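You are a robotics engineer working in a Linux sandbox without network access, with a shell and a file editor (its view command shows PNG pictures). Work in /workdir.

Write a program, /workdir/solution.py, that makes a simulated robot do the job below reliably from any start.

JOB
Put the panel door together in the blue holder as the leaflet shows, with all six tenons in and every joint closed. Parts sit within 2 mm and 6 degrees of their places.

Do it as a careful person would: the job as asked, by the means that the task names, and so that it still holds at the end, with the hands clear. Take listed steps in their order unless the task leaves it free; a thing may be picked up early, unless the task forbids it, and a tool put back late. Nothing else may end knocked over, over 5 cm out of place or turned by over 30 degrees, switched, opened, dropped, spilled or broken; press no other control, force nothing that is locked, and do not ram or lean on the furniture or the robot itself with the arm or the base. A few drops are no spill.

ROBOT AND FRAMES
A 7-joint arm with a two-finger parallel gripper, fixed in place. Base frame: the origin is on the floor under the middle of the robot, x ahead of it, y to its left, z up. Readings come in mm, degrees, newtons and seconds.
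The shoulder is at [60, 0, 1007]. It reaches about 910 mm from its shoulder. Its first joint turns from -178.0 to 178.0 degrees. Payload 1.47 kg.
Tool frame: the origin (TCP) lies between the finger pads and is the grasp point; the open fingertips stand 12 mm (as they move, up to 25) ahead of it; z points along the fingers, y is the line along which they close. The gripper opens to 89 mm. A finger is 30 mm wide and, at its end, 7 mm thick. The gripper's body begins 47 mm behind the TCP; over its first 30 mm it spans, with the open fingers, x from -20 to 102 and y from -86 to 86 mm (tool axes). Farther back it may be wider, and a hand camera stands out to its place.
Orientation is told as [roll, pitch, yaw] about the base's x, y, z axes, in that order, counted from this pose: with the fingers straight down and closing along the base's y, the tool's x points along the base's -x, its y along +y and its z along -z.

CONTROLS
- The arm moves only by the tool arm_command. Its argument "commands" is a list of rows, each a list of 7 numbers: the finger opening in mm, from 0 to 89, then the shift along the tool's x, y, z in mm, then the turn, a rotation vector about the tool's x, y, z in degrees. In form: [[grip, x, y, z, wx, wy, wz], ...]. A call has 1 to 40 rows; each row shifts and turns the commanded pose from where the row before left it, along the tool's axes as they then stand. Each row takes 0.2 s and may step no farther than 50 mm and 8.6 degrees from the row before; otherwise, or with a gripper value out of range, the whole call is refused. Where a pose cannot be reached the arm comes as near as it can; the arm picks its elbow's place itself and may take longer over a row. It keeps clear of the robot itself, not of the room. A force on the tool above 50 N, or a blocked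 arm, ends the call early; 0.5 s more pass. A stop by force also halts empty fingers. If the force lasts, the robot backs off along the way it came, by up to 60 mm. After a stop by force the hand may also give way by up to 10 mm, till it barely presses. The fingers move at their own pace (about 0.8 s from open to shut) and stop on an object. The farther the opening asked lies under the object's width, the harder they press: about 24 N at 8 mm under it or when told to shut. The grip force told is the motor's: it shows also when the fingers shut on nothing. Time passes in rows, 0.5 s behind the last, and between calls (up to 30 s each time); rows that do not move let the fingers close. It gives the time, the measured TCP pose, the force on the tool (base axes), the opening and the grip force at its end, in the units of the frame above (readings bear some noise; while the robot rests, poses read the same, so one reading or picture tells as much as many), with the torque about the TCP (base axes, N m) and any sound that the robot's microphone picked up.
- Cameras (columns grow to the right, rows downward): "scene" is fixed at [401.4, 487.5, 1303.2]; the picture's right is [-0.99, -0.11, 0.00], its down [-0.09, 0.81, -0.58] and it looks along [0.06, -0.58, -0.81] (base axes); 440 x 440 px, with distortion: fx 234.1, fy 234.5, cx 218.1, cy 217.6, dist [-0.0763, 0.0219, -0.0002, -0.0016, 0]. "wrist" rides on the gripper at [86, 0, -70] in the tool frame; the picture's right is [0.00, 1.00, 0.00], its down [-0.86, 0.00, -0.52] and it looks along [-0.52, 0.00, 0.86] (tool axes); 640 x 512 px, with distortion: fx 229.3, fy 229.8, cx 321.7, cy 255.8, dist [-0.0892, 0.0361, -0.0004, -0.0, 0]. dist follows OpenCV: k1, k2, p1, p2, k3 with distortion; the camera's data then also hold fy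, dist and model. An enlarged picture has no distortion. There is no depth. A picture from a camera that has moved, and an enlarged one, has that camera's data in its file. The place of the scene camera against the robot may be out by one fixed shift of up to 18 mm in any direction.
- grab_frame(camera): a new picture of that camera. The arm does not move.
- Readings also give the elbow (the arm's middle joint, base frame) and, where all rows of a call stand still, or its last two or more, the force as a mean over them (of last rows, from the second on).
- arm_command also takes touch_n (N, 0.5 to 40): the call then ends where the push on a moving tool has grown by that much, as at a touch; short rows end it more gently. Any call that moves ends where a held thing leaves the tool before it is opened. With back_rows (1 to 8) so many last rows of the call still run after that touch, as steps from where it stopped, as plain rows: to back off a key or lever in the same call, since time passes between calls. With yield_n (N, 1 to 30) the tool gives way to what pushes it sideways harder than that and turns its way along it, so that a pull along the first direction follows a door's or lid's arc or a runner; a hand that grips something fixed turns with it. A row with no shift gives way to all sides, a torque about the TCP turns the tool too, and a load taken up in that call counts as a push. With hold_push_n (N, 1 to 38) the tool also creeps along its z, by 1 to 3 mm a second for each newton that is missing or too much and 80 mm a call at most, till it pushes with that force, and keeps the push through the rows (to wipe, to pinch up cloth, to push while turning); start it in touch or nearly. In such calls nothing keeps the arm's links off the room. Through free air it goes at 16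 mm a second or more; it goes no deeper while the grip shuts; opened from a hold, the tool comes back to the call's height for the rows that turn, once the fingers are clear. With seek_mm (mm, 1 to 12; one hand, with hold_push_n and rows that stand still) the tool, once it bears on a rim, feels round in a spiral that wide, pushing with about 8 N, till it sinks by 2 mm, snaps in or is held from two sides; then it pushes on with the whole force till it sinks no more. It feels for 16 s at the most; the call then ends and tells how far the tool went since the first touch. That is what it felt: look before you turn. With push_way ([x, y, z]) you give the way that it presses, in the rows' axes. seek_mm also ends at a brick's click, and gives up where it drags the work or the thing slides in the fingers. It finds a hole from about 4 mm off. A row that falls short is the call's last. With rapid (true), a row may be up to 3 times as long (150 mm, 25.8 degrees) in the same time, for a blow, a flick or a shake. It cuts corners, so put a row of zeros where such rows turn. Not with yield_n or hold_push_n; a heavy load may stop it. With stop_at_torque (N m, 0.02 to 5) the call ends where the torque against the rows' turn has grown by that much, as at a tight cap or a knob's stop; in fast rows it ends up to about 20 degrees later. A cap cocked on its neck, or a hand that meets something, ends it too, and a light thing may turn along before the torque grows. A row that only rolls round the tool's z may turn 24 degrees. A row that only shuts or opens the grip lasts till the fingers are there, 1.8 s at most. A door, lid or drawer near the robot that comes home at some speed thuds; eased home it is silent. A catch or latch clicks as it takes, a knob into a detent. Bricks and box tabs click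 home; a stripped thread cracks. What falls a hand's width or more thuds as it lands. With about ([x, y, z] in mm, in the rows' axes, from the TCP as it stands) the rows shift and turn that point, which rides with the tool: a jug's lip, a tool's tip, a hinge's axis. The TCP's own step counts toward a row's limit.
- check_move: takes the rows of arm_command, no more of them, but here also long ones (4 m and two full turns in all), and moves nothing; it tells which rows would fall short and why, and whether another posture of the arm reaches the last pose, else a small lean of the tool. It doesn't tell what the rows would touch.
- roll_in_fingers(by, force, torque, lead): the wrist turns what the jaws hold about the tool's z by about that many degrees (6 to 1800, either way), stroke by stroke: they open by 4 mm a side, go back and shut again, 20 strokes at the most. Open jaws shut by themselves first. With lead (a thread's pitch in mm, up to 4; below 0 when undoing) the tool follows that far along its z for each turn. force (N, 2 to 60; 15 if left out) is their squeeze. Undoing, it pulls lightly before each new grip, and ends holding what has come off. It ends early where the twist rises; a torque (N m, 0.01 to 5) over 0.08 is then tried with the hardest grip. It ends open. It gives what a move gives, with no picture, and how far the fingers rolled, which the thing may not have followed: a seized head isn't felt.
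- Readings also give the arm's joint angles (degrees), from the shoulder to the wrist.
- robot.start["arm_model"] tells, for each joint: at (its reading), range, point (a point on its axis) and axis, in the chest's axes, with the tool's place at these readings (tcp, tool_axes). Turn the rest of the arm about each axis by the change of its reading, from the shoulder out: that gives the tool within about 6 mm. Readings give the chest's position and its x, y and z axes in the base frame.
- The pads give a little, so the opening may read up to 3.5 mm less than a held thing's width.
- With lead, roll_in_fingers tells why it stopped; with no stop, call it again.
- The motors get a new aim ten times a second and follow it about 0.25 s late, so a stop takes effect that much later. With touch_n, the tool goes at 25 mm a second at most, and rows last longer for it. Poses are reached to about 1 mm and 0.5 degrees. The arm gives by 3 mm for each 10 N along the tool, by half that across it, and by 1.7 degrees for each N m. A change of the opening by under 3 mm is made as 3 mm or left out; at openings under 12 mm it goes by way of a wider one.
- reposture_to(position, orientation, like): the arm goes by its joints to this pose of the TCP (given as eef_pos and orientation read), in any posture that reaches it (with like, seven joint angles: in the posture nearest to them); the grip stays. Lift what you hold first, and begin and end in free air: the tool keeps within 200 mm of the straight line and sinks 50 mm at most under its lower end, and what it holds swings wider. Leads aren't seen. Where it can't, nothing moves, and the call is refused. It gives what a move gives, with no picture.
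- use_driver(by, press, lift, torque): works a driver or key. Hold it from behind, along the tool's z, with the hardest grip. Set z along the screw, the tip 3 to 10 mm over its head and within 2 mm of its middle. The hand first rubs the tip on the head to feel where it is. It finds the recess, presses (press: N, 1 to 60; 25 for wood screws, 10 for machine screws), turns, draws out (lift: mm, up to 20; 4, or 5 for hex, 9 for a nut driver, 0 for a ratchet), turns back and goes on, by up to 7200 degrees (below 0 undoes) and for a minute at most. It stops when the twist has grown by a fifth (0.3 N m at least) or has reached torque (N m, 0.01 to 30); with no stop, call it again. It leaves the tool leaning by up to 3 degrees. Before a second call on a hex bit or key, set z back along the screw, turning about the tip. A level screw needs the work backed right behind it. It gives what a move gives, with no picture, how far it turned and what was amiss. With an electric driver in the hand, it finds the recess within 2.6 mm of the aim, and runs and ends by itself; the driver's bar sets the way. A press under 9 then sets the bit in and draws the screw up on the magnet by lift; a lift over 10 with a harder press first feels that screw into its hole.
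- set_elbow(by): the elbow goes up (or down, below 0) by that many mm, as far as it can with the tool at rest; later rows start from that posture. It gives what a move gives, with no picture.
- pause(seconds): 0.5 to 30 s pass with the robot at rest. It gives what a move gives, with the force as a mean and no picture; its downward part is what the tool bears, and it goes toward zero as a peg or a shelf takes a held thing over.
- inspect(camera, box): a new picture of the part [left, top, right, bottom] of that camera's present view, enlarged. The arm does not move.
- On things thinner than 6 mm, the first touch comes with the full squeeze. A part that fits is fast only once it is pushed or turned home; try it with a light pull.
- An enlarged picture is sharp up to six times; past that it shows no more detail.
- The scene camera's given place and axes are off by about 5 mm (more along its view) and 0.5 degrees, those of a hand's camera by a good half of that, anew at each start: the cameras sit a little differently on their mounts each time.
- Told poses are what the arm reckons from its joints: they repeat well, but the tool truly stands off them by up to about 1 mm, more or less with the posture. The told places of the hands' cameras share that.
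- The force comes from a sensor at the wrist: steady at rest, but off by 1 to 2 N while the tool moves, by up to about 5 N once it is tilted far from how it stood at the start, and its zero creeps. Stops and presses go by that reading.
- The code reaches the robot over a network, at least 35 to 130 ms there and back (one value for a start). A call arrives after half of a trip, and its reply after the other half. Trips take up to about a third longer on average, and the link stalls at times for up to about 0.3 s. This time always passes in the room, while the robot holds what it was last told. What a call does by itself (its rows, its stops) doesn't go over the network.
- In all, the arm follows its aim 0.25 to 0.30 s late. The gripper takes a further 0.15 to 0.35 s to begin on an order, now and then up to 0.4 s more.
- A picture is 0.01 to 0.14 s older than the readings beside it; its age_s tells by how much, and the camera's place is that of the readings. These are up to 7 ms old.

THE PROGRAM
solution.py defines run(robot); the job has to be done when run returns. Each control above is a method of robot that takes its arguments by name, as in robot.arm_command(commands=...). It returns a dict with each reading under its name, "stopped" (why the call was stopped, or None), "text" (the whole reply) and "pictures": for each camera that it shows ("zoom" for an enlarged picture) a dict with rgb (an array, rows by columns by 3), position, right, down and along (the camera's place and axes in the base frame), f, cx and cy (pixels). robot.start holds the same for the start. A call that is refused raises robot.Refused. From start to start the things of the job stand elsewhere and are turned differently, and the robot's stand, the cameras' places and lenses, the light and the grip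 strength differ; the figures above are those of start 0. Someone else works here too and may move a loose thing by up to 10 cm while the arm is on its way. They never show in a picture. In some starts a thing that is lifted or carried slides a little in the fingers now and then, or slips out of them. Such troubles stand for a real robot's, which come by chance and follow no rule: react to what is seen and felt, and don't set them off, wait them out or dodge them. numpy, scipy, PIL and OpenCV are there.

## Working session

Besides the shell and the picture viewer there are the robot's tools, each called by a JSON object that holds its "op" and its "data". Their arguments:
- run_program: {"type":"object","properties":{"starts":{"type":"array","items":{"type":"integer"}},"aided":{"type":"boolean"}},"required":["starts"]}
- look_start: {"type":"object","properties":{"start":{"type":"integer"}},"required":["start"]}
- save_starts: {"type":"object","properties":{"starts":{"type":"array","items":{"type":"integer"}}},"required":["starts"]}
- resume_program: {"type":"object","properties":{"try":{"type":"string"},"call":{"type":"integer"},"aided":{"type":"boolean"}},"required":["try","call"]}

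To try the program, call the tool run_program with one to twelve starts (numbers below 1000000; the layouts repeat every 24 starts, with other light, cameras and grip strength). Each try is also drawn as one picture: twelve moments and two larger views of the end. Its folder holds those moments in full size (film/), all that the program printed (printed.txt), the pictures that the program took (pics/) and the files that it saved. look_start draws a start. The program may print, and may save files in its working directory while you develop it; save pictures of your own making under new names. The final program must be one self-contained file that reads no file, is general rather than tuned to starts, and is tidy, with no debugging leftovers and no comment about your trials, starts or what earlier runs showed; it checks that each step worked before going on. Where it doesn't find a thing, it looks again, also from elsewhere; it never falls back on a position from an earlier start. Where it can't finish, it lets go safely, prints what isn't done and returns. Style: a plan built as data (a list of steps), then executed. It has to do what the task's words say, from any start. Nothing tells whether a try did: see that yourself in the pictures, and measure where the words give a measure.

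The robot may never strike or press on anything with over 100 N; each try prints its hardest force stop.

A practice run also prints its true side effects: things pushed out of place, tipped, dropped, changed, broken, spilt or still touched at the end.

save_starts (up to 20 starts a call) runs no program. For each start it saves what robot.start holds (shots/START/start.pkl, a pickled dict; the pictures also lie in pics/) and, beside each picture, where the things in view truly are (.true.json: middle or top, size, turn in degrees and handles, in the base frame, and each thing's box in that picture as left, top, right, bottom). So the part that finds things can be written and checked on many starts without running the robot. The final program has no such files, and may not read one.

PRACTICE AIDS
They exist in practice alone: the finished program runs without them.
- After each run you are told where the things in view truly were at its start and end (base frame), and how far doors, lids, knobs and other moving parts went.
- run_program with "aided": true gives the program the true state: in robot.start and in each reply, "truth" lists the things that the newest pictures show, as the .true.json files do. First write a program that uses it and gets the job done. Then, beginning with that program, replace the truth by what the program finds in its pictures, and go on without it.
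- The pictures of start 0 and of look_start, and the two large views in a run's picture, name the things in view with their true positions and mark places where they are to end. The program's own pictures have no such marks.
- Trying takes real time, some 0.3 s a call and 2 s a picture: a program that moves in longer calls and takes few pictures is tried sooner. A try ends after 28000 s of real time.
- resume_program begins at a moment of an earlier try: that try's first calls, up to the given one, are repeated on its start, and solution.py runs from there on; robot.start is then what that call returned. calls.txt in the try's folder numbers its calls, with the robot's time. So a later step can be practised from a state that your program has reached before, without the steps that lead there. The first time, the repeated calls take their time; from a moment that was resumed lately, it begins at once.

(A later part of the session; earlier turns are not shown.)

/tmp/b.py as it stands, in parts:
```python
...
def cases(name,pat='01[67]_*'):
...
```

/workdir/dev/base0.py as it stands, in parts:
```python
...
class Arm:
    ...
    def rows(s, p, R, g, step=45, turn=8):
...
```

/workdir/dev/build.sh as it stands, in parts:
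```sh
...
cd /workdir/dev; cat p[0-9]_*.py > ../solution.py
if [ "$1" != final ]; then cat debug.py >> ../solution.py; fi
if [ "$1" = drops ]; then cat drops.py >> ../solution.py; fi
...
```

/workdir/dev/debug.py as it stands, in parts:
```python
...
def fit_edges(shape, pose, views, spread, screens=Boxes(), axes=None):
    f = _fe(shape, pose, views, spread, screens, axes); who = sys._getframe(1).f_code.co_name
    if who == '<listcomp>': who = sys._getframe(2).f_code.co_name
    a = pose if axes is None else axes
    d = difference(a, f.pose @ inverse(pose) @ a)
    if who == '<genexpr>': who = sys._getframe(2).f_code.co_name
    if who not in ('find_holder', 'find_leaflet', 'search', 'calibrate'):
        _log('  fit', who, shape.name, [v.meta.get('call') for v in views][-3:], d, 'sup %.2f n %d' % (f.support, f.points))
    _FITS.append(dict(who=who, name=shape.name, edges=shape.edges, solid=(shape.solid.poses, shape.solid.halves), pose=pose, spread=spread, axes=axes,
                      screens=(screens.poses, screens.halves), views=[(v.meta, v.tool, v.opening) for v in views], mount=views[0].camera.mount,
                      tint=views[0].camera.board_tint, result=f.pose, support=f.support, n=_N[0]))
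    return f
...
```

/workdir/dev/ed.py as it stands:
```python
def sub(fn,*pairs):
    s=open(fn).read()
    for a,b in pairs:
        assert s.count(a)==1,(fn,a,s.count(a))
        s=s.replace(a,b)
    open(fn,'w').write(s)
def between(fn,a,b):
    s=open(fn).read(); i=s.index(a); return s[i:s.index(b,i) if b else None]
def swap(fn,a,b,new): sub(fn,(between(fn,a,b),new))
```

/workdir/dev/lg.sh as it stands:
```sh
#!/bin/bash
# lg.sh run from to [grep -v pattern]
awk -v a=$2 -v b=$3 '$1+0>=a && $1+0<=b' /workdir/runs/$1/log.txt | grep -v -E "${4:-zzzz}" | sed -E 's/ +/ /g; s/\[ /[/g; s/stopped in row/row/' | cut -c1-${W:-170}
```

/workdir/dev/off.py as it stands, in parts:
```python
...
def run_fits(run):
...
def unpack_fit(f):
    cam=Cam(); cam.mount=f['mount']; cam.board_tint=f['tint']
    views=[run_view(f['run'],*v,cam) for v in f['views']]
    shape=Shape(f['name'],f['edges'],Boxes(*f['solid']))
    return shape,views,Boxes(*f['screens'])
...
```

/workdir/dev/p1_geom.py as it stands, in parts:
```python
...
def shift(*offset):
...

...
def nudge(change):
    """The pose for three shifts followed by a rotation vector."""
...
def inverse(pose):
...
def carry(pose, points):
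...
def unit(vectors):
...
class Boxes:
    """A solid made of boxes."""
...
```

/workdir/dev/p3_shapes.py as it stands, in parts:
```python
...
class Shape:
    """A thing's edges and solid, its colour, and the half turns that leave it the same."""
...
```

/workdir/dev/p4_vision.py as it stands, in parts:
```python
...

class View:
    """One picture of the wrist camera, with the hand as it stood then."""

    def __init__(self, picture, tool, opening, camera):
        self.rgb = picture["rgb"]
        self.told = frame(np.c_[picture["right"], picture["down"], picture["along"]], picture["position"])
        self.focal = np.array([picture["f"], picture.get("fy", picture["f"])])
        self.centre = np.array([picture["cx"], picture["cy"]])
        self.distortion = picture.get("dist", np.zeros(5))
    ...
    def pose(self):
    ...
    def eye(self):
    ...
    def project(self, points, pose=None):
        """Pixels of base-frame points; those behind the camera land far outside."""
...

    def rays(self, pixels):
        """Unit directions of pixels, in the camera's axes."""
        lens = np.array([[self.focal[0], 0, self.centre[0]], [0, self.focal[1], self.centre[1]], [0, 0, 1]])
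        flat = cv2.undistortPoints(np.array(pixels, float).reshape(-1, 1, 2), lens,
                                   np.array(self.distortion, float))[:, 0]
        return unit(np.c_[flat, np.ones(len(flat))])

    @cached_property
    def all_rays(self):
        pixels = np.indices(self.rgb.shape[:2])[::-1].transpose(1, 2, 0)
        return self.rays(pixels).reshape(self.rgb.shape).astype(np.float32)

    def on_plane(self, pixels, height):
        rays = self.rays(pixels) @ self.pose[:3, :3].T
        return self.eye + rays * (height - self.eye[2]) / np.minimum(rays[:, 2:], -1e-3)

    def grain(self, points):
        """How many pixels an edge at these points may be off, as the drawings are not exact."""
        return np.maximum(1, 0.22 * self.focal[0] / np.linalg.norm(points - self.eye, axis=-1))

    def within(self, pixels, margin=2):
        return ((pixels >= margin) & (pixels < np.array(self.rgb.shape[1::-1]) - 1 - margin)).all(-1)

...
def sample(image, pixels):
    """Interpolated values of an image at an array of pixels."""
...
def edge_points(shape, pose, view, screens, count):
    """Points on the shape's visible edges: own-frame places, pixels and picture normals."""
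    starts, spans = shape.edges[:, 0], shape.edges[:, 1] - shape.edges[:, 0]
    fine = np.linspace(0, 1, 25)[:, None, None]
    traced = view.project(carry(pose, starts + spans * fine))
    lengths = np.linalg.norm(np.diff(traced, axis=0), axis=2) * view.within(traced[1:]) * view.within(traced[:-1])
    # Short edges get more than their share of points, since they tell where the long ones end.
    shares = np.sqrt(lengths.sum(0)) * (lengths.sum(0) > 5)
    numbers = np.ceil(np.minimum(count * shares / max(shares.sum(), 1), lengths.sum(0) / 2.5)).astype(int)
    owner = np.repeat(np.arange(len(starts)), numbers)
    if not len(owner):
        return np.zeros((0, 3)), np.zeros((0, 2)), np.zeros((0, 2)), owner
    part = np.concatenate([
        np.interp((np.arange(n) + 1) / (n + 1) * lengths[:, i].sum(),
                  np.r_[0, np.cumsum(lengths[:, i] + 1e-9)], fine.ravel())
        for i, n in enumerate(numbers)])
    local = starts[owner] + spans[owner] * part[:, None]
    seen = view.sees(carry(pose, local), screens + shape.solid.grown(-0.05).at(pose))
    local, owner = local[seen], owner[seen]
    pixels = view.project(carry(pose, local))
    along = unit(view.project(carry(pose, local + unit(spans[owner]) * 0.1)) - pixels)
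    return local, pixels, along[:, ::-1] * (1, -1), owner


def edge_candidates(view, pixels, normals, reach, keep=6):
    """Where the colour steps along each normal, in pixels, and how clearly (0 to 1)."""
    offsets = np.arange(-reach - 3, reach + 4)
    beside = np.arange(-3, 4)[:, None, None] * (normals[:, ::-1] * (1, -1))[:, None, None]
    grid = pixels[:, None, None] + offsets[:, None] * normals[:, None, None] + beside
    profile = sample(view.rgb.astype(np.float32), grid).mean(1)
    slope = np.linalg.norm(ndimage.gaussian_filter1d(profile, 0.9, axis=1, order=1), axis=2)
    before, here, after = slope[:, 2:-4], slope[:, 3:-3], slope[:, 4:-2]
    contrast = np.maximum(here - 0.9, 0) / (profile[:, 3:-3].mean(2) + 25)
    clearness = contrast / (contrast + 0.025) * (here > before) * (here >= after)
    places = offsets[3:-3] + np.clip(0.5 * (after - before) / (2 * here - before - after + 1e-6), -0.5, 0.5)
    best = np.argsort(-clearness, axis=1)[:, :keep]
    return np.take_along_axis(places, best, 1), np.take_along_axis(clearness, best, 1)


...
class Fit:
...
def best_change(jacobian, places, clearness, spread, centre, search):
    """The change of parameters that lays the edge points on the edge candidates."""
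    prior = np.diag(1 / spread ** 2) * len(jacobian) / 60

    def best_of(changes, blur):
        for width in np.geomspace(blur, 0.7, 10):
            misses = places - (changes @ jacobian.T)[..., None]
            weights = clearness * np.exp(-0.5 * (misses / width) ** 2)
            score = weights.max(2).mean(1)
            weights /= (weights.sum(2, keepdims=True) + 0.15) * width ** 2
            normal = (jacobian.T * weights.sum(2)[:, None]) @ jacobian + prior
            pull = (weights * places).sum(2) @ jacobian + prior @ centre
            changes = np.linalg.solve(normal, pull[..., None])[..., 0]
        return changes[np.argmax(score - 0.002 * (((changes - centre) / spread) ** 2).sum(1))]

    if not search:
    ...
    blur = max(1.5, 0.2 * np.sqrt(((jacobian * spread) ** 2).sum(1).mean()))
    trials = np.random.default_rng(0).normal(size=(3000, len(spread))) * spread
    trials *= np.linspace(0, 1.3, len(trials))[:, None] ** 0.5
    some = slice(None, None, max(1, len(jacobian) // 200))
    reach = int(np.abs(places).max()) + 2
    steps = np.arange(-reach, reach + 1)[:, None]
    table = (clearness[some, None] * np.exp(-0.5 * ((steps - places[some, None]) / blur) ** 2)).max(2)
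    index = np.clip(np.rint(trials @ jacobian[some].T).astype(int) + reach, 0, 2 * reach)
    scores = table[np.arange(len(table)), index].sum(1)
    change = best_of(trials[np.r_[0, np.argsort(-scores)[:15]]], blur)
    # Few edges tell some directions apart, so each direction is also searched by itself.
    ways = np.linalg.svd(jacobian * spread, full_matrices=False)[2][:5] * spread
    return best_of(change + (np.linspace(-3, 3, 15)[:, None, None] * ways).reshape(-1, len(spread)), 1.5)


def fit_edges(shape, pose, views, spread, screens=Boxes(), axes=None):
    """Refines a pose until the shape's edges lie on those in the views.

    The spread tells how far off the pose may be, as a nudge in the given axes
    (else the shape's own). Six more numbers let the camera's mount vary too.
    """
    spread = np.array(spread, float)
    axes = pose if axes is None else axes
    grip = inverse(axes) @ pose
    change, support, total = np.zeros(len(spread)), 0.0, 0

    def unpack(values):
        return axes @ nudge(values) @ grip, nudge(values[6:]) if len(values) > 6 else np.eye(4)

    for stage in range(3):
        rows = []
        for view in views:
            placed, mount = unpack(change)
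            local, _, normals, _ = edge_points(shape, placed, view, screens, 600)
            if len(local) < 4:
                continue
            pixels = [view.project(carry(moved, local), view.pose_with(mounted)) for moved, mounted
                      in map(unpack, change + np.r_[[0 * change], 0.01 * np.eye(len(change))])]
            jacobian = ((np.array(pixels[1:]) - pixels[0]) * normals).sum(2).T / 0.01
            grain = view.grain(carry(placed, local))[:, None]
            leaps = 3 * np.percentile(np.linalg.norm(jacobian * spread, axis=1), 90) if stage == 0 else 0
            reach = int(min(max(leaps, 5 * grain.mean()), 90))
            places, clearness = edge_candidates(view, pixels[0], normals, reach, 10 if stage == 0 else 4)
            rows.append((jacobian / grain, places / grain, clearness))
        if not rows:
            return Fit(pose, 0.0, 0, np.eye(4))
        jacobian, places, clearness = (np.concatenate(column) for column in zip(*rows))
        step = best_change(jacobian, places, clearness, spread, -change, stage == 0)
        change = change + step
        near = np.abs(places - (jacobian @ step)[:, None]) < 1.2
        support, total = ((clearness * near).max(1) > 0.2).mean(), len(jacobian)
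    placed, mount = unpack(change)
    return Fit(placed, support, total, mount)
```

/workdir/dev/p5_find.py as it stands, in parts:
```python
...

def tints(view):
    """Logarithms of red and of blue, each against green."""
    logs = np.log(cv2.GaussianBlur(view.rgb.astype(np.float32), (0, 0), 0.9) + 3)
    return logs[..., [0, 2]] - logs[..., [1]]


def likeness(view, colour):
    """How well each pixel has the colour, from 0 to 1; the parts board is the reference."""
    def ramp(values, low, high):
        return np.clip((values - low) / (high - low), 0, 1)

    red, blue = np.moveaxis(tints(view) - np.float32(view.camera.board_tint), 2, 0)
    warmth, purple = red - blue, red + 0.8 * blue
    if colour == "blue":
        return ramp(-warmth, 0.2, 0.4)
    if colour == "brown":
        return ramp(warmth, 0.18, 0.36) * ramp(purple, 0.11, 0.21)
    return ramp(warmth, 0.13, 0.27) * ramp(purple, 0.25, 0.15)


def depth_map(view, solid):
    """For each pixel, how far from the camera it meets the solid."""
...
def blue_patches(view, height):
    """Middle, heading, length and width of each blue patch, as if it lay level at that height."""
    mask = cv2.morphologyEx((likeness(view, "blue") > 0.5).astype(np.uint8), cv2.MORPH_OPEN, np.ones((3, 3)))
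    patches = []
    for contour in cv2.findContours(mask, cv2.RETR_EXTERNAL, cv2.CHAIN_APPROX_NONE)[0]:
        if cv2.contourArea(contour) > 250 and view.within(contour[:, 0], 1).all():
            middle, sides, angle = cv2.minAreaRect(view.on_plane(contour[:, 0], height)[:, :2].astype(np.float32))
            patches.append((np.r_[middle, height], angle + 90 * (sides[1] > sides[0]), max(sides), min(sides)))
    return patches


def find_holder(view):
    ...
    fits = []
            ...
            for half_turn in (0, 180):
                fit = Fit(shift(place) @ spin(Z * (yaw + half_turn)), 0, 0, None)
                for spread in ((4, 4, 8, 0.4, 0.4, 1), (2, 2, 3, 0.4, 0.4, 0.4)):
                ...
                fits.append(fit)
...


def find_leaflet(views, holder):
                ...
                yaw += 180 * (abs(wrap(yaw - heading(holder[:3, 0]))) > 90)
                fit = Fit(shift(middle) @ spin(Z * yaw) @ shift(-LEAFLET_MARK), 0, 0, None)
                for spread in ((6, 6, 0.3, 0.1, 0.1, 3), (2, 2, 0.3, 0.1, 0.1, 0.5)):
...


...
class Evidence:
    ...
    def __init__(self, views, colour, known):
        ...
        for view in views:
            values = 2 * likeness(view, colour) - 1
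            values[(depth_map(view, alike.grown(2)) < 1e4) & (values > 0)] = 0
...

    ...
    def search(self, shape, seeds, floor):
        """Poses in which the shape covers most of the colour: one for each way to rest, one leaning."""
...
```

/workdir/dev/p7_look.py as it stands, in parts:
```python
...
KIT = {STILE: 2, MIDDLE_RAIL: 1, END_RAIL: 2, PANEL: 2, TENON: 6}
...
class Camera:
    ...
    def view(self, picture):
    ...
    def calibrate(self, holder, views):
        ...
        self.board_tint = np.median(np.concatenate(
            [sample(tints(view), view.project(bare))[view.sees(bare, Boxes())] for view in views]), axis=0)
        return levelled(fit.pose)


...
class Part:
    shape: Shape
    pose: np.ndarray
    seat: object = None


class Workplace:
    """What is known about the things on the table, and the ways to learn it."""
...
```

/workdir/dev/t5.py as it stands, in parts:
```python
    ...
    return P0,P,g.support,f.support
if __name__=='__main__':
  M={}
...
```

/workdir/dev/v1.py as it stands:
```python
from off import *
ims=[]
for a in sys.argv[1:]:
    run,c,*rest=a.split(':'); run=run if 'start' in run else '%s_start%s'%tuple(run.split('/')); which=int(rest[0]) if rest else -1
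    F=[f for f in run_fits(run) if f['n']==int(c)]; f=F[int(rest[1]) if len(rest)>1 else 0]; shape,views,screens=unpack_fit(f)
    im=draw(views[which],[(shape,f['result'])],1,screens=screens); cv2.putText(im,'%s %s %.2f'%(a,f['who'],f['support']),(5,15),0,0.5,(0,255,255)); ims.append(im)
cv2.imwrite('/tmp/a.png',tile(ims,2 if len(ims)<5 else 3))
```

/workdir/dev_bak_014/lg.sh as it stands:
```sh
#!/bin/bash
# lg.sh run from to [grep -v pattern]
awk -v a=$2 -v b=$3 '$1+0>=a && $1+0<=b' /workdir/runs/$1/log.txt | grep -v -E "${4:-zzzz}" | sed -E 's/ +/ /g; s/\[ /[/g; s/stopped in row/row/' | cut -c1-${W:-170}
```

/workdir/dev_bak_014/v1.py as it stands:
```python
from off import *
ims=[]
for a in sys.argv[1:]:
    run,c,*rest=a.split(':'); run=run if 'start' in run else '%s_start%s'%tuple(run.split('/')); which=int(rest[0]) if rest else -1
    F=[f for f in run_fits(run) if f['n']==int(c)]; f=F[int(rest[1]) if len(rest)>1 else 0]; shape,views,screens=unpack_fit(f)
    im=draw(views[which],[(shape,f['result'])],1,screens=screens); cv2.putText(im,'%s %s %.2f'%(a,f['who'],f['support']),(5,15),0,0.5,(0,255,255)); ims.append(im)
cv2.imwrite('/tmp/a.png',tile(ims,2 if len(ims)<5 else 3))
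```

View /tmp/a.png

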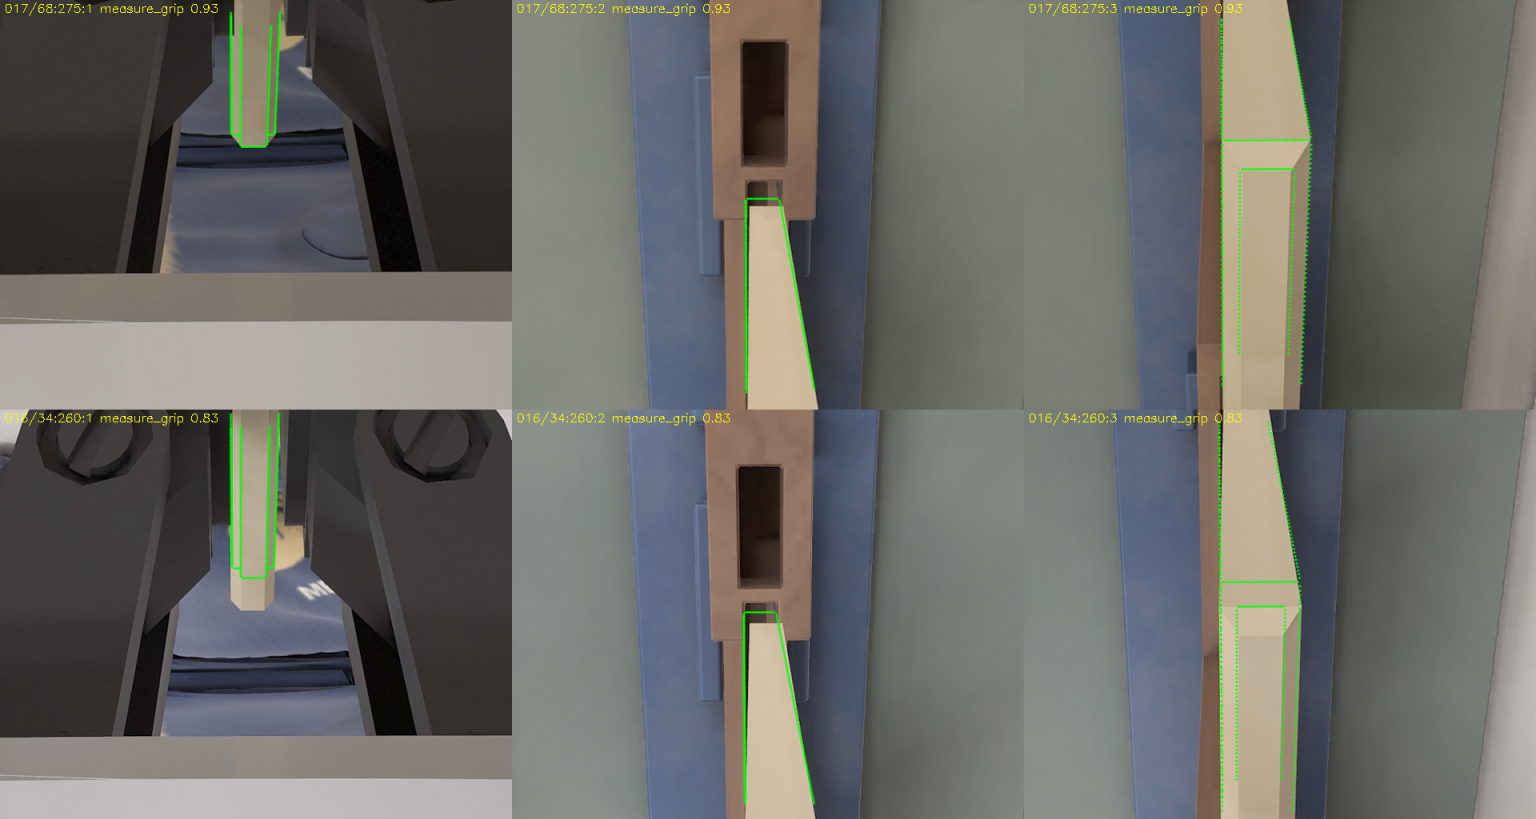

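```bash
cd /workdir/dev; W=150 ./lg.sh 017_start54 125 160 'fit examine|votes|refit|picked|STOCK' | head -42; echo; W=150 ./lg.sh 017_start71 60 134 'fit examine|votes|refit|picked|look_for|wiggle' | head -48
```

```text
125 246 FIT tenon@[469.7 315.5 766.2] yaw-90 tilt0.0 -> [0. 0. 39.5] w8 lean 0/0 cost 0.6 [0. 0. 12.]
127 259 fit measure_seat assembly [127] [-1.5 0.18 0.09 -0. -0. -0.16] sup 0.92 n 464
136 274 TRUTH loose tenon [470. 315. 802.] {'yaw': -90.0, 'tilt': 1}
137 277 TRUTH loose tenon [656. 33. 839.] {'yaw': -90.0, 'tilt': 0}
138 277 fit measure_grip tenon [138] [-0.44 0.27 0.13 -0.13 0.16 0.08] sup 0.89 n 355
138 277 fit measure_grip tenon [138] [0.16 0.4 -0.42 -0.25 -0.05 0.1 ] sup 0.80 n 343
138 277 fit measure_grip tenon [138] [-0.35 0.26 0.08 -0.1 0.43 0.09] sup 0.89 n 354
139 280 TRUTH loose tenon [655. 33. 820.] {'yaw': -90.0, 'tilt': 0}
139 280 settled [0.19 0.15 0.2 ] [0.13 0.06 -0.16]
140 281 lower: above 18.80 off [0.69 0.38] dF [-1.8 -0.4 6.2] dT [0.1 0. -0.01]
141 285 wiggle 1.0 above 18.69 dF [-1. -0.1 5.9] dT [0.05 0. 0. ]
142 289 wiggle 1.8 above 18.49 dF [-0.7 -0.1 5.8] dT [0.06 0.03 0. ]
143 292 wiggle 2.6 above 18.40 dF [0.2 -0.3 5.5] dT [0.01 -0.03 -0. ]
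144 294 stop: row 5: touch [-0.2 -0.2 0.2] gap 7.9
144 294 lower: above 18.30 off [2.53 -0.22] dF [-0.5 0. 0.3] dT [0.02 0.01 0. ]
144 294 enters False
146 295 fit measure_grip tenon [146] [-0.54 -0.15 0.83 -0.96 0.21 0.16] sup 0.88 n 369
146 295 fit measure_grip tenon [146] [0.14 -0.07 -3.94 -0.88 -0.03 0.45] sup 0.79 n 373
146 295 fit measure_grip tenon [146] [0.15 -0.14 0.38 -0.94 1.37 0.14] sup 0.92 n 366
147 298 settled [-0.1 0.02 0.07] [0.08 -0.06 -0.12]
148 299 lower: above 18.78 off [1.12 0.29] dF [-2.1 -0.5 6.7] dT [0.07 0. -0.02]
149 303 wiggle 1.0 above 18.68 dF [-1.2 -0.5 6.1] dT [0.05 0.05 -0.01]
150 307 wiggle 1.8 above 18.68 dF [-0.8 -0.1 5.7] dT [0.03 0.02 -0. ]
151 310 wiggle 2.6 above 18.59 dF [1.3 -0.7 5.1] dT [-0.04 -0.04 0. ]
152 312 stop: row 4: touch [0.2 -0.2 0.5] gap 7.9
152 312 lower: above 18.39 off [3.11 -0.26] dF [-0.2 0. 0.7] dT [0.02 0.02 -0. ]
152 312 enters False
154 313 fit measure_grip tenon [154] [-0.11 -0.03 0.51 0.06 0.14 0.37] sup 0.88 n 395
154 313 fit measure_grip tenon [154] [0.17 0.02 -3.19 -0.34 -0.02 0.32] sup 0.81 n 374
154 313 fit measure_grip tenon [154] [3.23 -0.08 -2.93 0.35 2.37 0.22] sup 0.89 n 392
155 315 settled [-0.39 0.29 -0.41] [0.12 -0.13 0. ]
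156 317 TRUTH loose tenon [655. 31. 813.] {'yaw': -91.0, 'tilt': 0}
156 317 lower: above 15.40 off [-0.04 -1.62] dF [0.2 -0.4 0.5] dT [-0.01 -0.06 0.01]
157 318 TRUTH loose tenon [655. 31. 809.] {'yaw': -91.0, 'tilt': 0}
157 318 lower: above 10.90 off [-0.24 -1.42] dF [0.2 -0.1 0.1] dT [-0.03 -0.04 0. ]
157 318 enters True
158 320 TRUTH loose tenon [655. 31. 803.] {'yaw': -91.0, 'tilt': 0}
158 320 lower: above 4.90 off [-0.09 -1.37] dF [-0.1 0. 0.2] dT [-0.01 -0.02 0.01]
159 321 TRUTH loose tenon [656. 31. 799.] {'yaw': -91.0, 'tilt': 0}

063 128 stop: row 2: the held thing left the tool; the commanded pose is now the measured one [0.2 0.1 -0.7] gap 0.0
063 128 SETBACK the arm was stopped on its way (row 2: the held thing left the tool; the commanded pose is now the measured one)
064 129 SETBACK the stile slipped out of the fingers
080 163 STOCK [605.8 180.29 758.39] True ['panel@[582.6 -120.5 818.8] yaw-90 tilt2.0', 'panel@[482.7 -120.7 819.2] yaw-90 tilt2.0', 'stile@[435.7 166.
080 163 FIT tenon@[420.4 514. 765.3] yaw-90 tilt0.0 -> [150. 0. 39.5] w8 lean 0/0 cost 0.5 [0. 0. 12.]
082 172 fit measure_seat assembly [82] [-2.45 -1.03 -0.06 -0. -0. -0.43] sup 0.50 n 391
083 172 fill stile [436. 166. 768.] 0.05
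083 172 SETBACK a part has been moved
097 209 STOCK [605.8 180.29 758.39] True ['panel@[582.6 -120.5 818.8] yaw-90 tilt2.0', 'panel@[482.7 -120.7 819.2] yaw-90 tilt2.0', 'end rail@[696. 23
097 209 FIT tenon@[420.4 514. 765.3] yaw-90 tilt0.0 -> [150. 0. 39.5] w8 lean 0/0 cost 0.5 [0. 0. 12.]
099 216 fit measure_seat assembly [99] [-0.42 -0.5 0.01 -0. 0. -0.44] sup 0.62 n 403
108 231 TRUTH loose tenon [420. 516. 802.] {'yaw': -90.0, 'tilt': 0}
109 236 TRUTH loose tenon [605. 32. 840.] {'yaw': -90.0, 'tilt': 0}
110 236 fit measure_grip tenon [110] [0.01 -0.14 -0.07 0.05 0.06 -0.11] sup 0.93 n 356
110 236 fit measure_grip tenon [110] [-0.33 -0.21 -5.18 0.24 -0.07 -0.11] sup 0.76 n 323
110 236 fit measure_grip tenon [110] [0.15 -0.14 -0.18 0.05 0.24 -0.11] sup 0.94 n 354
111 238 stop: row 2: touch [-0.3 -0.2 -0.2] gap 8.1
111 238 settled [-0.3 -0.42 18.63] [-0.15 0.06 0.3 ]
113 239 fit measure_grip tenon [113] [-0.14 -0.1 0.6 -0.05 0.09 -0.04] sup 0.94 n 355
113 239 fit measure_grip tenon [113] [-0.4 -0.02 2.4 -0.11 0.07 0.13] sup 0.81 n 355
113 239 fit measure_grip tenon [113] [-0.03 -0.1 0.5 -0.05 0.26 -0.04] sup 0.94 n 355
114 241 TRUTH loose tenon [605. 32. 826.] {'yaw': -90.0, 'tilt': 0}
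114 241 stop: row 5: touch [0.1 -0.2 -1.2] gap 8.1
114 241 settled [0.02 -0.31 6.54] [0.1 0.05 -0.17]
115 242 TRUTH door stile [605. 179. 798.] {'yaw': -90.0, 'tilt': 6}
116 242 fit measure_grip tenon [116] [-0.56 0.18 -0.29 -0.14 -0.1 0.03] sup 0.88 n 355
116 242 fit measure_grip tenon [116] [0.06 0.11 -1.78 0.18 0.05 0.07] sup 0.76 n 329
116 242 fit measure_grip tenon [116] [-1.2 0.15 0.31 -0.1 -0.59 0.02] sup 0.90 n 353
117 244 TRUTH door stile [605. 179. 786.] {'yaw': -90.0, 'tilt': 2}
117 244 TRUTH loose tenon [605. 30. 821.] {'yaw': -90.0, 'tilt': 1}
117 244 settled [-0.17 0.08 1.15] [0.14 0.05 -0.2 ]
118 246 TRUTH loose tenon [605. 30. 813.] {'yaw': -90.0, 'tilt': 1}
118 246 lower: above 14.94 off [-0.17 -1.9 ] dF [0. -0.5 0.4] dT [0.04 0. 0.01]
119 247 lower: above 13.84 off [0.57 -1.65] dF [-2.6 -0.9 6.1] dT [0.06 -0.07 0.01]
122 258 enters False
123 260 TRUTH loose tenon [605. 29. 839.] {'yaw': -90.0, 'tilt': 1}
124 260 fit measure_grip tenon [124] [1.03 0.4 -0.08 -0.37 -0.38 0.04] sup 0.87 n 356
124 260 fit measure_grip tenon [124] [-0.24 0.41 -0.65 -0.76 0.06 0.02] sup 0.78 n 339
124 260 fit measure_grip tenon [124] [0.46 0.4 0.34 -0.37 -1.42 0.04] sup 0.93 n 354
125 262 TRUTH loose tenon [605. 32. 829.] {'yaw': -90.0, 'tilt': 1}
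125 262 stop: row 4: touch [-0.4 -0.7 0. ] gap 8.1
125 262 settled [0.54 -1.61 9.52] [-0.09 -0.67 -0.04]
126 263 TRUTH loose tenon [604. 34. 838.] {'yaw': -90.0, 'tilt': 0}
127 263 fit measure_grip tenon [127] [0.06 -0.4 -0.26 -0.15 -0.01 0.17] sup 0.90 n 355
127 263 fit measure_grip tenon [127] [0.09 -0.51 -6.59 0.14 0.03 0.12] sup 0.80 n 324
127 263 fit measure_grip tenon [127] [0.05 -0.42 -0.25 -0.12 -0.04 0.12] sup 0.90 n 355
128 265 stop: row 4: touch [-0.4 -0.1 0.6] gap 8.1
128 265 settled [-0.34 1.63 10.16] [0.07 0.42 -0.29]
```

```bash
cd /workdir/dev; cat > /tmp/c.py <<'E'
from off import *
f=[f for f in run_fits('017_start54') if f['n']==127][0]; shape,views,screens=unpack_fit(f)
for dx in (-2,-1,0,1,2):
    p=f['pose']@shift(dx,0,0); r=fit_edges(shape,p,views,(0.3,1.2,0.25,0.1,0.05,0.4),screens,f['axes']@shift(dx,0,0)); print(dx,(r.pose-f['pose'])[:3,3],r.support)
E
PYTHONPATH=.:$PYTHONPATH python /tmp/c.py; python v1.py 017/54:127 017/71:99;  W=150 ./lg.sh 017_start53 60 100 'fit examine|votes|refit|picked|look_for|measure_grip' | head -30
```

```text
-2 [0.17 1.72 0.16] 0.9202586206896551
-1 [0.18 1.31 0.04] 0.9051724137931034
0 [ 0.16 -0.55  0.44] 0.9094827586206896
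1 [ 0.17 -0.9   0.22] 0.9245689655172413
2 [ 0.18 -1.49 -0.18] 0.9098712446351931
060 130 TRUTH door stile [606. 79. 799.] {'yaw': -90.0, 'tilt': 0}
063 134 settled [0.16 -0.33 0.37] [0.02 -0.09 -0.33]
064 136 TRUTH door stile [606. 79. 794.] {'yaw': -90.0, 'tilt': 2}
064 136 lower: above 15.57 off [0.48 -0.41] dF [-1.2 1.2 4.4] dT [0.01 -0.36 0.08]
065 140 wiggle 1.0 above 14.47 dF [-0.7 -0.7 4. ] dT [0. -0.38 0. ]
066 144 wiggle 1.8 above 13.37 dF [-1. -0.1 -0.1] dT [0.06 -0.03 0.15]
067 145 lower: above 10.37 off [-0.34 -0.05] dF [-0.4 0.1 0.3] dT [0.03 -0.05 0.07]
067 145 enters True
068 147 stop: row 5: touch [-0.7 0.2 0.2] gap 20.0
068 147 lower: above 7.47 off [-0.44 -0.1 ] dF [-0.6 0.4 1.8] dT [0.06 -0.29 0.12]
074 154 settled [0.46 0.13 -0.03] [-0.05 0.06 -0.1 ]
075 156 lower: above 15.26 off [0.4 0.51] dF [-0.4 0.9 4.1] dT [-0.02 -0.3 -0.06]
076 160 wiggle 1.0 above 13.57 dF [0.1 0. -0.2] dT [0.02 0. 0. ]
077 161 TRUTH door stile [605. 79. 788.] {'yaw': -90.0, 'tilt': 2}
077 161 lower: above 9.77 off [0.22 -0.46] dF [0.2 -0.1 -0.1] dT [0.02 0.01 -0.01]
077 161 enters True
078 163 stop: row 4: touch [-0.6 0. 0.1] gap 20.0
078 163 lower: above 7.47 off [0.32 -0.46] dF [-0.4 0.1 1.5] dT [0.03 -0. -0.04]
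081 167 settled [-0.16 -0.2 0.38] [-0.02 -0.1 -0.06]
082 168 TRUTH door stile [605. 77. 792.] {'yaw': -90.0, 'tilt': 0}
082 168 lower: above 13.98 off [-0.28 -1.63] dF [-0.1 -0.3 0. ] dT [-0.01 0.05 -0. ]
083 170 lower: above 10.05 off [-0.25 -1.78] dF [0. 0.6 2.1] dT [-0.01 -0.3 0. ]
084 174 wiggle 1.0 above 9.98 dF [-0.2 -0.1 0.3] dT [-0.02 -0.04 -0. ]
084 174 enters True
085 175 stop: row 5: touch [-0.8 -0.2 0.7] gap 20.0
085 175 lower: above 7.67 off [-0.08 -1.55] dF [-0.7 -0.3 2.1] dT [-0. -0.18 0.05]
091 183 settled [0.33 -0.14 0.36] [0.06 0.06 0.04]
092 185 lower: above 13.37 off [0.31 1.37] dF [0.1 0.2 -0.1] dT [-0.01 -0.04 0.02]
093 186 lower: above 12.24 off [0.34 1.53] dF [-1.4 0.5 4.2] dT [0.03 -0.37 0.01]
094 190 wiggle 1.0 above 10.17 dF [-0.1 0.3 -0.1] dT [0.02 -0.05 0. ]
```

View /tmp/a.png

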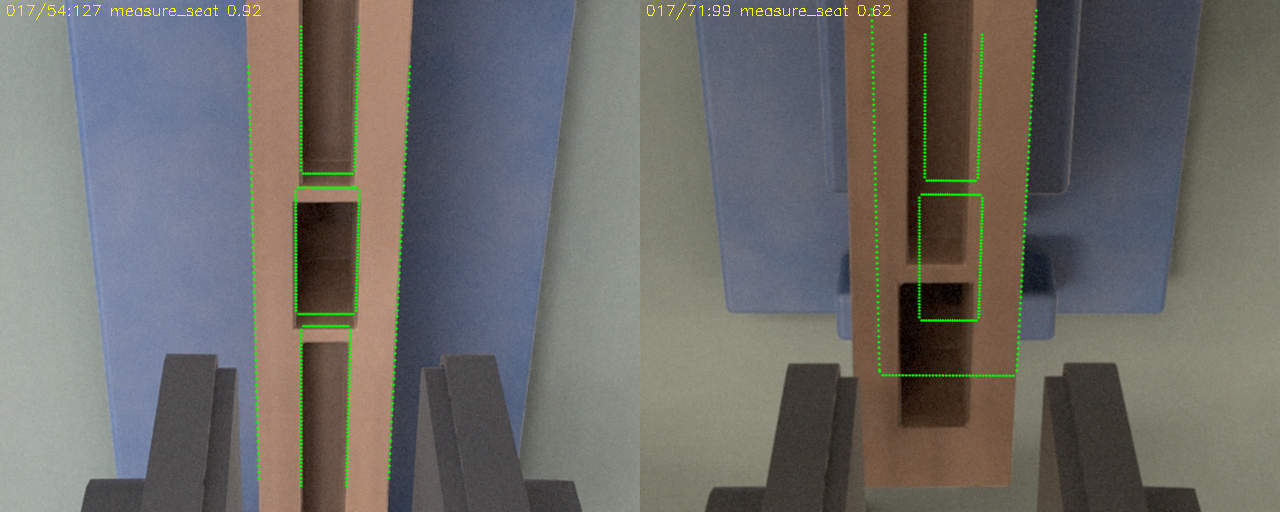

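```bash
cd /workdir; cp -r dev dev_bak_017; cd dev; cat > /tmp/e.py <<'E'
from ed import *
sub('p4_vision.py',
('''def edge_candidates(view, pixels, normals, reach, keep=6):
    """Where the colour steps along each normal, in pixels, and how clearly (0 to 1)."""
''','''def edge_candidates(view, pixels, normals, reach, keep, colour=None):
    """Where the colour steps along each normal, in pixels, and how clearly (0 to 1).

    A step that has the given colour on neither side counts for less.
    """
'''),
('''    clearness = contrast / (contrast + 0.025) * (here > before) * (here >= after)
''','''    clearness = contrast / (contrast + OPT['sat']) * (here > before) * (here >= after)
    if colour and OPT['colour']:
        alike = view.camera.likeness(profile, colour)
        clearness *= 0.3 + 0.7 * np.maximum(alike[:, :-6], alike[:, 6:])
'''),
('''    pose: np.ndarray
    support: float
    points: int
    mount: np.ndarray
''','''    """A pose; the share of edge points that show, overall and at worst among those that fix one of its axes."""
    pose: np.ndarray
    support: float = 0.0
    weakest: float = 0.0
    points: int = 0
    mount: np.ndarray = None
'''),
('''    prior = np.diag(1 / spread ** 2) * len(jacobian) / 60

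''','''    prior = np.diag(1 / spread ** 2) * len(jacobian) / 60
    # Points that alone tell some direction count for more, lest long edges drown them.
    shares = ((jacobian @ np.linalg.inv(jacobian.T @ jacobian + prior)) * jacobian).sum(1)
    shares = 1 - OPT['lev'] + OPT['lev'] * shares / shares.mean()

'''),
('''            score = weights.max(2).mean(1)
            weights /=''','''            weights /='''),
('''        return changes[np.argmax(score - 0.002''','''        misses = places - (changes @ jacobian.T)[..., None]
        score = ((clearness * np.exp(-0.5 * (misses / OPT['wide']) ** 2)).max(2) * shares).mean(1)
        return changes[np.argmax(score - 0.002'''),
('''    scores = table[np.arange(len(table)), index].sum(1)''','''    scores = table[np.arange(len(table)), index] @ shares[some]'''),
('''    return best_of(change + (np.linspace(-3, 3, 15)[:, None, None] * ways).reshape(-1, len(spread)), 1.5)
''','''    if OPT['line']:
        ways = np.r_[ways, np.diag(spread)[:6]]
        for _ in range(2):
            lines = change + np.linspace(-3.5, 3.5, 57)[:, None, None] * ways
            table = (clearness[:, None] * np.exp(-0.5 * ((steps - places[:, None]) / 2) ** 2)).max(2)
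            scores = table[np.arange(len(table)), np.clip(np.rint(lines @ jacobian.T).astype(int) + reach, 0, 2 * reach)] @ shares
            peaks = scores * (scores >= ndimage.maximum_filter1d(scores, 5, axis=0))
            change = best_of(np.r_[[change], lines.reshape(-1, len(spread))[np.argsort(-peaks, axis=None)[:24]]], 2)
        return change
    return best_of(change + (np.linspace(-3, 3, 15)[:, None, None] * ways).reshape(-1, len(spread)), 1.5)
'''),
('''    change, support, total = np.zeros(len(spread)), 0.0, 0
''','''    change = np.zeros(len(spread))
'''),
('''            local, _, normals, _ = edge_points(shape, placed, view, screens, 600)''','''            local, _, normals, ways = edge_points(shape, placed, view, screens, 600)'''),
('''edge_candidates(view, pixels[0], normals, reach, 10 if stage == 0 else 4)
            rows.append((jacobian / grain, places / grain, clearness))''','''edge_candidates(view, pixels[0], normals, reach, 4 if stage else 10, shape.colour)
            rows.append((jacobian / grain, places / grain, clearness, np.abs(ways) < 0.9))'''),
('''            return Fit(pose, 0.0, 0, np.eye(4))
        jacobian, places, clearness = (''','''            return Fit(pose, mount=np.eye(4))
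        jacobian, places, clearness, across = ('''),
('''        near = np.abs(places - (jacobian @ step)[:, None]) < 1.2
        support, total = ((clearness * near).max(1) > 0.2).mean(), len(jacobian)
    placed, mount = unpack(change)
    return Fit(placed, support, total, mount)''','''    misses = np.abs(places - (jacobian @ step)[:, None])
    support, roughly = ((clearness * (misses < limit)).max(1) > OPT['clear'] for limit in (1.2, OPT['rough']))
    weakest = min(roughly[points].mean() for points in (*across.T, misses[:, 0] >= 0) if points.sum() >= 4)
    placed, mount = unpack(change)
    return Fit(placed, support.mean(), weakest, len(support), mount)'''),
('''    """Points on the shape's visible edges: own-frame places, pixels and picture normals."""''','''    """Points on the shape's visible edges: own-frame places, pixels, picture normals and own-frame directions."""'''),
('''        return np.zeros((0, 3)), np.zeros((0, 2)), np.zeros((0, 2)), owner''','''        return [np.zeros((0, size)) for size in (3, 2, 2, 3)]'''),
('''    local, owner = local[seen], owner[seen]
    pixels = view.project(carry(pose, local))
    along = unit(view.project(carry(pose, local + unit(spans[owner]) * 0.1)) - pixels)
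    return local, pixels, along[:, ::-1] * (1, -1), owner''','''    local, ways = local[seen], unit(spans[owner[seen]])
    pixels = view.project(carry(pose, local))
    along = unit(view.project(carry(pose, local + ways * 0.1)) - pixels)
    return local, pixels, along[:, ::-1] * (1, -1), ways'''),
('''class View:''','''OPT = dict(sat=0.025, colour=0, lev=0, wide=0.7, line=0, clear=0.2, rough=2.2)


class View:'''))
sub('p5_find.py',
('''def tints(view):
    """Logarithms of red and of blue, each against green."""
    logs = np.log(cv2.GaussianBlur(view.rgb.astype(np.float32), (0, 0), 0.9) + 3)
    return logs[..., [0, 2]] - logs[..., [1]]


def likeness(view, colour):
    """How well each pixel has the colour, from 0 to 1; the parts board is the reference."""
    def ramp(values, low, high):
        return np.clip((values - low) / (high - low), 0, 1)

    red, blue = np.moveaxis(tints(view) - np.float32(view.camera.board_tint), 2, 0)
    warmth, purple = red - blue, red + 0.8 * blue
    if colour == "blue":
        return ramp(-warmth, 0.2, 0.4)
    if colour == "brown":
        return ramp(warmth, 0.18, 0.36) * ramp(purple, 0.11, 0.21)
    return ramp(warmth, 0.13, 0.27) * ramp(purple, 0.25, 0.15)


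''',''),
('(likeness(view, "blue") > 0.5)','(view.likeness("blue") > 0.5)'),
('2 * likeness(view, colour) - 1','2 * view.likeness(colour) - 1'),
('(yaw + half_turn)), 0, 0, None)','(yaw + half_turn)))'),
('shift(-LEAFLET_MARK), 0, 0, None)','shift(-LEAFLET_MARK))'))
sub('p4_vision.py',
('''class View:''','''def tints(rgb):
    """Logarithms of red and of blue, each against green."""
    logs = np.log(rgb + np.float32(3))
    return logs[..., [0, 2]] - logs[..., [1]]


def likeness(rgb, colour, board_tint):
    """How well each pixel has the colour, from 0 to 1; the parts board is the reference."""
    def ramp(values, low, high):
        return np.clip((values - low) / (high - low), 0, 1)

    red, blue = np.moveaxis(tints(rgb) - np.float32(board_tint), -1, 0)
    warmth, purple = red - blue, red + 0.8 * blue
    if colour == "blue":
        return ramp(-warmth, 0.2, 0.4)
    if colour == "brown":
        return ramp(warmth, 0.18, 0.36) * ramp(purple, 0.11, 0.21)
    return ramp(warmth, 0.13, 0.27) * ramp(purple, 0.25, 0.15)


class View:'''),
('view.camera.likeness(profile, colour)','likeness(profile, colour, view.camera.board_tint)'),
('''    def on_plane(self''','''    @cached_property
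    def smoothed(self):
        return cv2.GaussianBlur(self.rgb.astype(np.float32), (0, 0), 0.9)

    def likeness(self, colour):
        return likeness(self.smoothed, colour, self.camera.board_tint)

    def on_plane(self'''))
sub('p7_look.py',('sample(tints(view), view.project(bare))','tints(sample(view.smoothed, view.project(bare)))'))
sub('off.py',("shape=Shape(f['name'],f['edges'],Boxes(*f['solid']))","shape=Shape(f['name'],f['edges'],Boxes(*f['solid']),{s.name:s.colour for s in KIT}.get(f['name']))"))
sub('debug.py',("'sup %.2f n %d' % (f.support, f.points)","'sup %.2f/%.2f n %d' % (f.support, f.weakest, f.points)"))
E
export PYTHONPATH=.:$PYTHONPATH; python /tmp/e.py
cat > b1.py <<'E'
"""alias benchmark: refit recorded fits from perturbed priors; python b1.py 'opts' """
from off import *
from multiprocessing import Pool
cv2.setNumThreads(1)
def collect():
    C=[]
    for d in sorted(glob.glob('/workdir/runs/01[67]_*')):
        run=os.path.basename(d); last=-1; seen=Counter()
        for f in run_fits(run):
            if f['n']==last or f['support']<0.7 or run.endswith('48'): continue
            kind=f['who']+' '+f['name']
            if f['who']=='measure_seat': kind+=str(len(f['edges']))+'v%d'%len(f['views'])
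            if f['who'] in('measure_seat','measure_grip') or (f['who']=='refit' and len(f['views'])<4 and f['views'][-1][0]['call']==f['n']):
                last=f['n']; seen[kind]+=1
                if seen[kind]<=(2 if kind=='measure_grip panel' else 1): C.append((kind,f))
    return C
def job(a):
    (kind,f),opt=a; OPT.update(opt); shape,views,screens=unpack_fit(f); rng=np.random.default_rng(f['n']); out=[]; t0=time.process_time()
    axes=f['pose'] if f['axes'] is None else f['axes']; sp=np.array(f['spread'],float)
    if kind=='measure_grip panel': sp=np.array((1.5,0.5,2.5,0.4,0.5,0.3))
    for k in range(3):
        d=axes@nudge(np.clip(rng.normal(size=6),-1.7,1.7)*sp*(k>0))@inverse(axes)
        r=fit_edges(shape,d@f['pose'],views,sp,screens,d@axes); at=axes[:3,3] if 'seat' in kind else f['pose'][:3,3]
        out.append((carry(r.pose@inverse(f['result']),at)-at,r.support,r.weakest))
    return kind,f['run'],f['n'],out,time.process_time()-t0
if __name__=='__main__':
    C=collect(); pat=sys.argv[1]; C=[c for c in C if __import__('re').search(pat,c[0])]
    for o in sys.argv[2:]:
        opt=dict(OPT); opt.update(eval('dict(%s)'%o))
        with Pool(2) as p: R=p.map(job,[(c,opt) for c in C],1)
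        pickle.dump(R,open('/tmp/bench_%s.pkl'%o.replace('=','').replace(',','_'),'wb')); line=[]
        for kind in sorted({r[0] for r in R}):
            rs=[r for r in R if r[0]==kind]; P=np.array([[x[0] for x in r[3]] for r in rs])
            line.append('%s %d/%d'%(kind.replace('measure_','').replace(' assembly',''),(np.linalg.norm(np.ptp(P,axis=1),axis=1)>1.0).sum(),len(rs)))
        print(o,'| %.2fs |'%np.mean([r[4]/3 for r in R]),'; '.join(line),flush=True)
E
OMP_NUM_THREADS=1 OPENBLAS_NUM_THREADS=1 timeout 570 python b1.py 'seat|grip panel' 'lev=0' 'lev=0.7,wide=1.5,line=1,colour=1'
```

```text
lev=0 | 0.23s | grip panel 16/30; seat144v2 0/11; seat32v1 3/21; seat44v1 0/13; seat72v1 1/21; seat76v2 0/16; seat84v2 0/21
lev=0.7,wide=1.5,line=1,colour=1 | 0.19s | grip panel 17/30; seat144v2 0/11; seat32v1 0/21; seat44v1 0/13; seat72v1 0/21; seat76v2 0/16; seat84v2 0/21
```

```bash
cd /workdir/dev; export PYTHONPATH=.:$PYTHONPATH; cp /tmp/b.py tb.py; cat > b2.py <<'E'
from tb import *
from multiprocessing import Pool
cv2.setNumThreads(1)
def job(a):
    (run,f,t),opt=a; OPT.update(opt); shape,views,screens=unpack_fit(f); rng=np.random.default_rng(f['n']); out=[]
    axes=f['axes']; sp=np.array(opt.get('sp',(1.5,0.5,2.5,0.4,0.5,0.3)))
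    for k in range(3):
        d=axes@nudge(np.clip(rng.normal(size=6),-1.5,1.5)*(1.5,.2,2.5,.1,.5,.1)*(k>0))@inverse(axes)
        r=fit_edges(shape,d@f['pose'],views,sp,screens,d@axes); p=r.pose
        low=p[:3,3]-69*p[:3,2]*np.sign(p[2,2]); out.append([*(low-t[1]+69*Z)[1:],r.support,r.weakest])
    return run[-2:],f['n'],len(views),np.array(out)
C=[c for c in cases('panel') if c[1]['n']-c[2][0]<5 and not (c[0].endswith('48') and c[1]['n']!=389)]
for o in sys.argv[2:]:
    opt=dict(OPT); opt.update(eval('dict(%s)'%o))
    with Pool(2) as p: R=p.map(job,[(c,opt) for c in C],1)
    E=np.concatenate([r[3] for r in R]); bad=(np.abs(E[:,0]-0.4)>1.8)|(np.abs(E[:,1]-0.7)>1.8)
    print(o,'bad',bad.sum(),'of',len(E),'weakest good',np.percentile(E[~bad,3],(0,10,50)),'bad',np.percentile(E[bad,3],(50,90,100)))
    if sys.argv[1]=='v':
        for r in R:
            if np.ptp(r[3][:,:2],axis=0).max()>1.5 or np.abs(r[3][:,:2]-0.5).max()>1.8: print(*r[:3],*['%.1f %.1f %.2f/%.2f |'%tuple(x) for x in r[3]])
E
export OMP_NUM_THREADS=1 OPENBLAS_NUM_THREADS=1; python b2.py q 'lev=0' 'lev=0.7,wide=1.5,line=1'; python b2.py v 'lev=0.7,wide=1.5,line=1,colour=1'
```

```text
lev=0 bad 24 of 93 weakest good [0.92 0.94 0.98] bad [0.94 0.98 0.99]
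lev=0.7,wide=1.5,line=1 bad 18 of 93 weakest good [0.89 0.93 0.98] bad [0.95 0.98 1.  ]
lev=0.7,wide=1.5,line=1,colour=1 bad 16 of 93 weakest good [0.88 0.92 0.98] bad [0.95 0.98 0.99]
28 211 4 -0.1 -0.2 0.97/0.98 | -0.2 -1.5 0.96/0.94 | -0.1 -0.2 0.98/0.98 |
32 218 2 1.3 -0.5 0.90/0.92 | 2.7 -1.6 0.88/0.93 | 2.2 -1.8 0.88/0.92 |
32 246 2 0.9 -1.3 0.94/0.93 | -0.8 -0.6 0.95/0.93 | -0.4 -0.3 0.94/0.93 |
35 244 4 0.5 -0.4 0.94/0.98 | 0.5 -0.4 0.93/0.98 | 0.4 -2.2 0.96/0.96 |
36 244 4 0.3 0.9 0.88/0.90 | 0.3 1.0 0.88/0.90 | 0.1 -0.9 0.90/0.92 |
38 212 4 -0.2 3.3 0.88/0.99 | -0.1 2.5 0.88/0.99 | -0.8 14.7 0.65/0.72 |
38 244 4 0.5 1.1 0.95/0.99 | 0.5 1.1 0.95/0.99 | 0.4 -0.7 0.94/0.97 |
39 234 4 0.1 1.0 0.81/0.93 | 0.1 1.0 0.81/0.93 | 0.3 -1.4 0.81/0.88 |
41 236 4 -0.7 0.8 0.85/0.99 | -0.8 0.8 0.85/0.98 | -0.5 -2.1 0.88/0.95 |
48 389 2 1.3 -0.5 0.88/0.92 | 0.6 -0.1 0.91/0.92 | 2.9 -1.3 0.89/0.95 |
68 275 4 0.5 0.0 0.97/0.97 | 0.6 1.0 0.93/0.95 | 0.8 1.5 0.82/0.88 |
70 306 4 -1.5 1.2 0.93/0.98 | -1.5 1.2 0.93/0.98 | -1.5 1.2 0.94/0.98 |
70 338 4 -1.4 1.7 0.86/0.97 | -1.5 0.4 0.88/0.95 | -1.4 1.7 0.86/0.97 |
```

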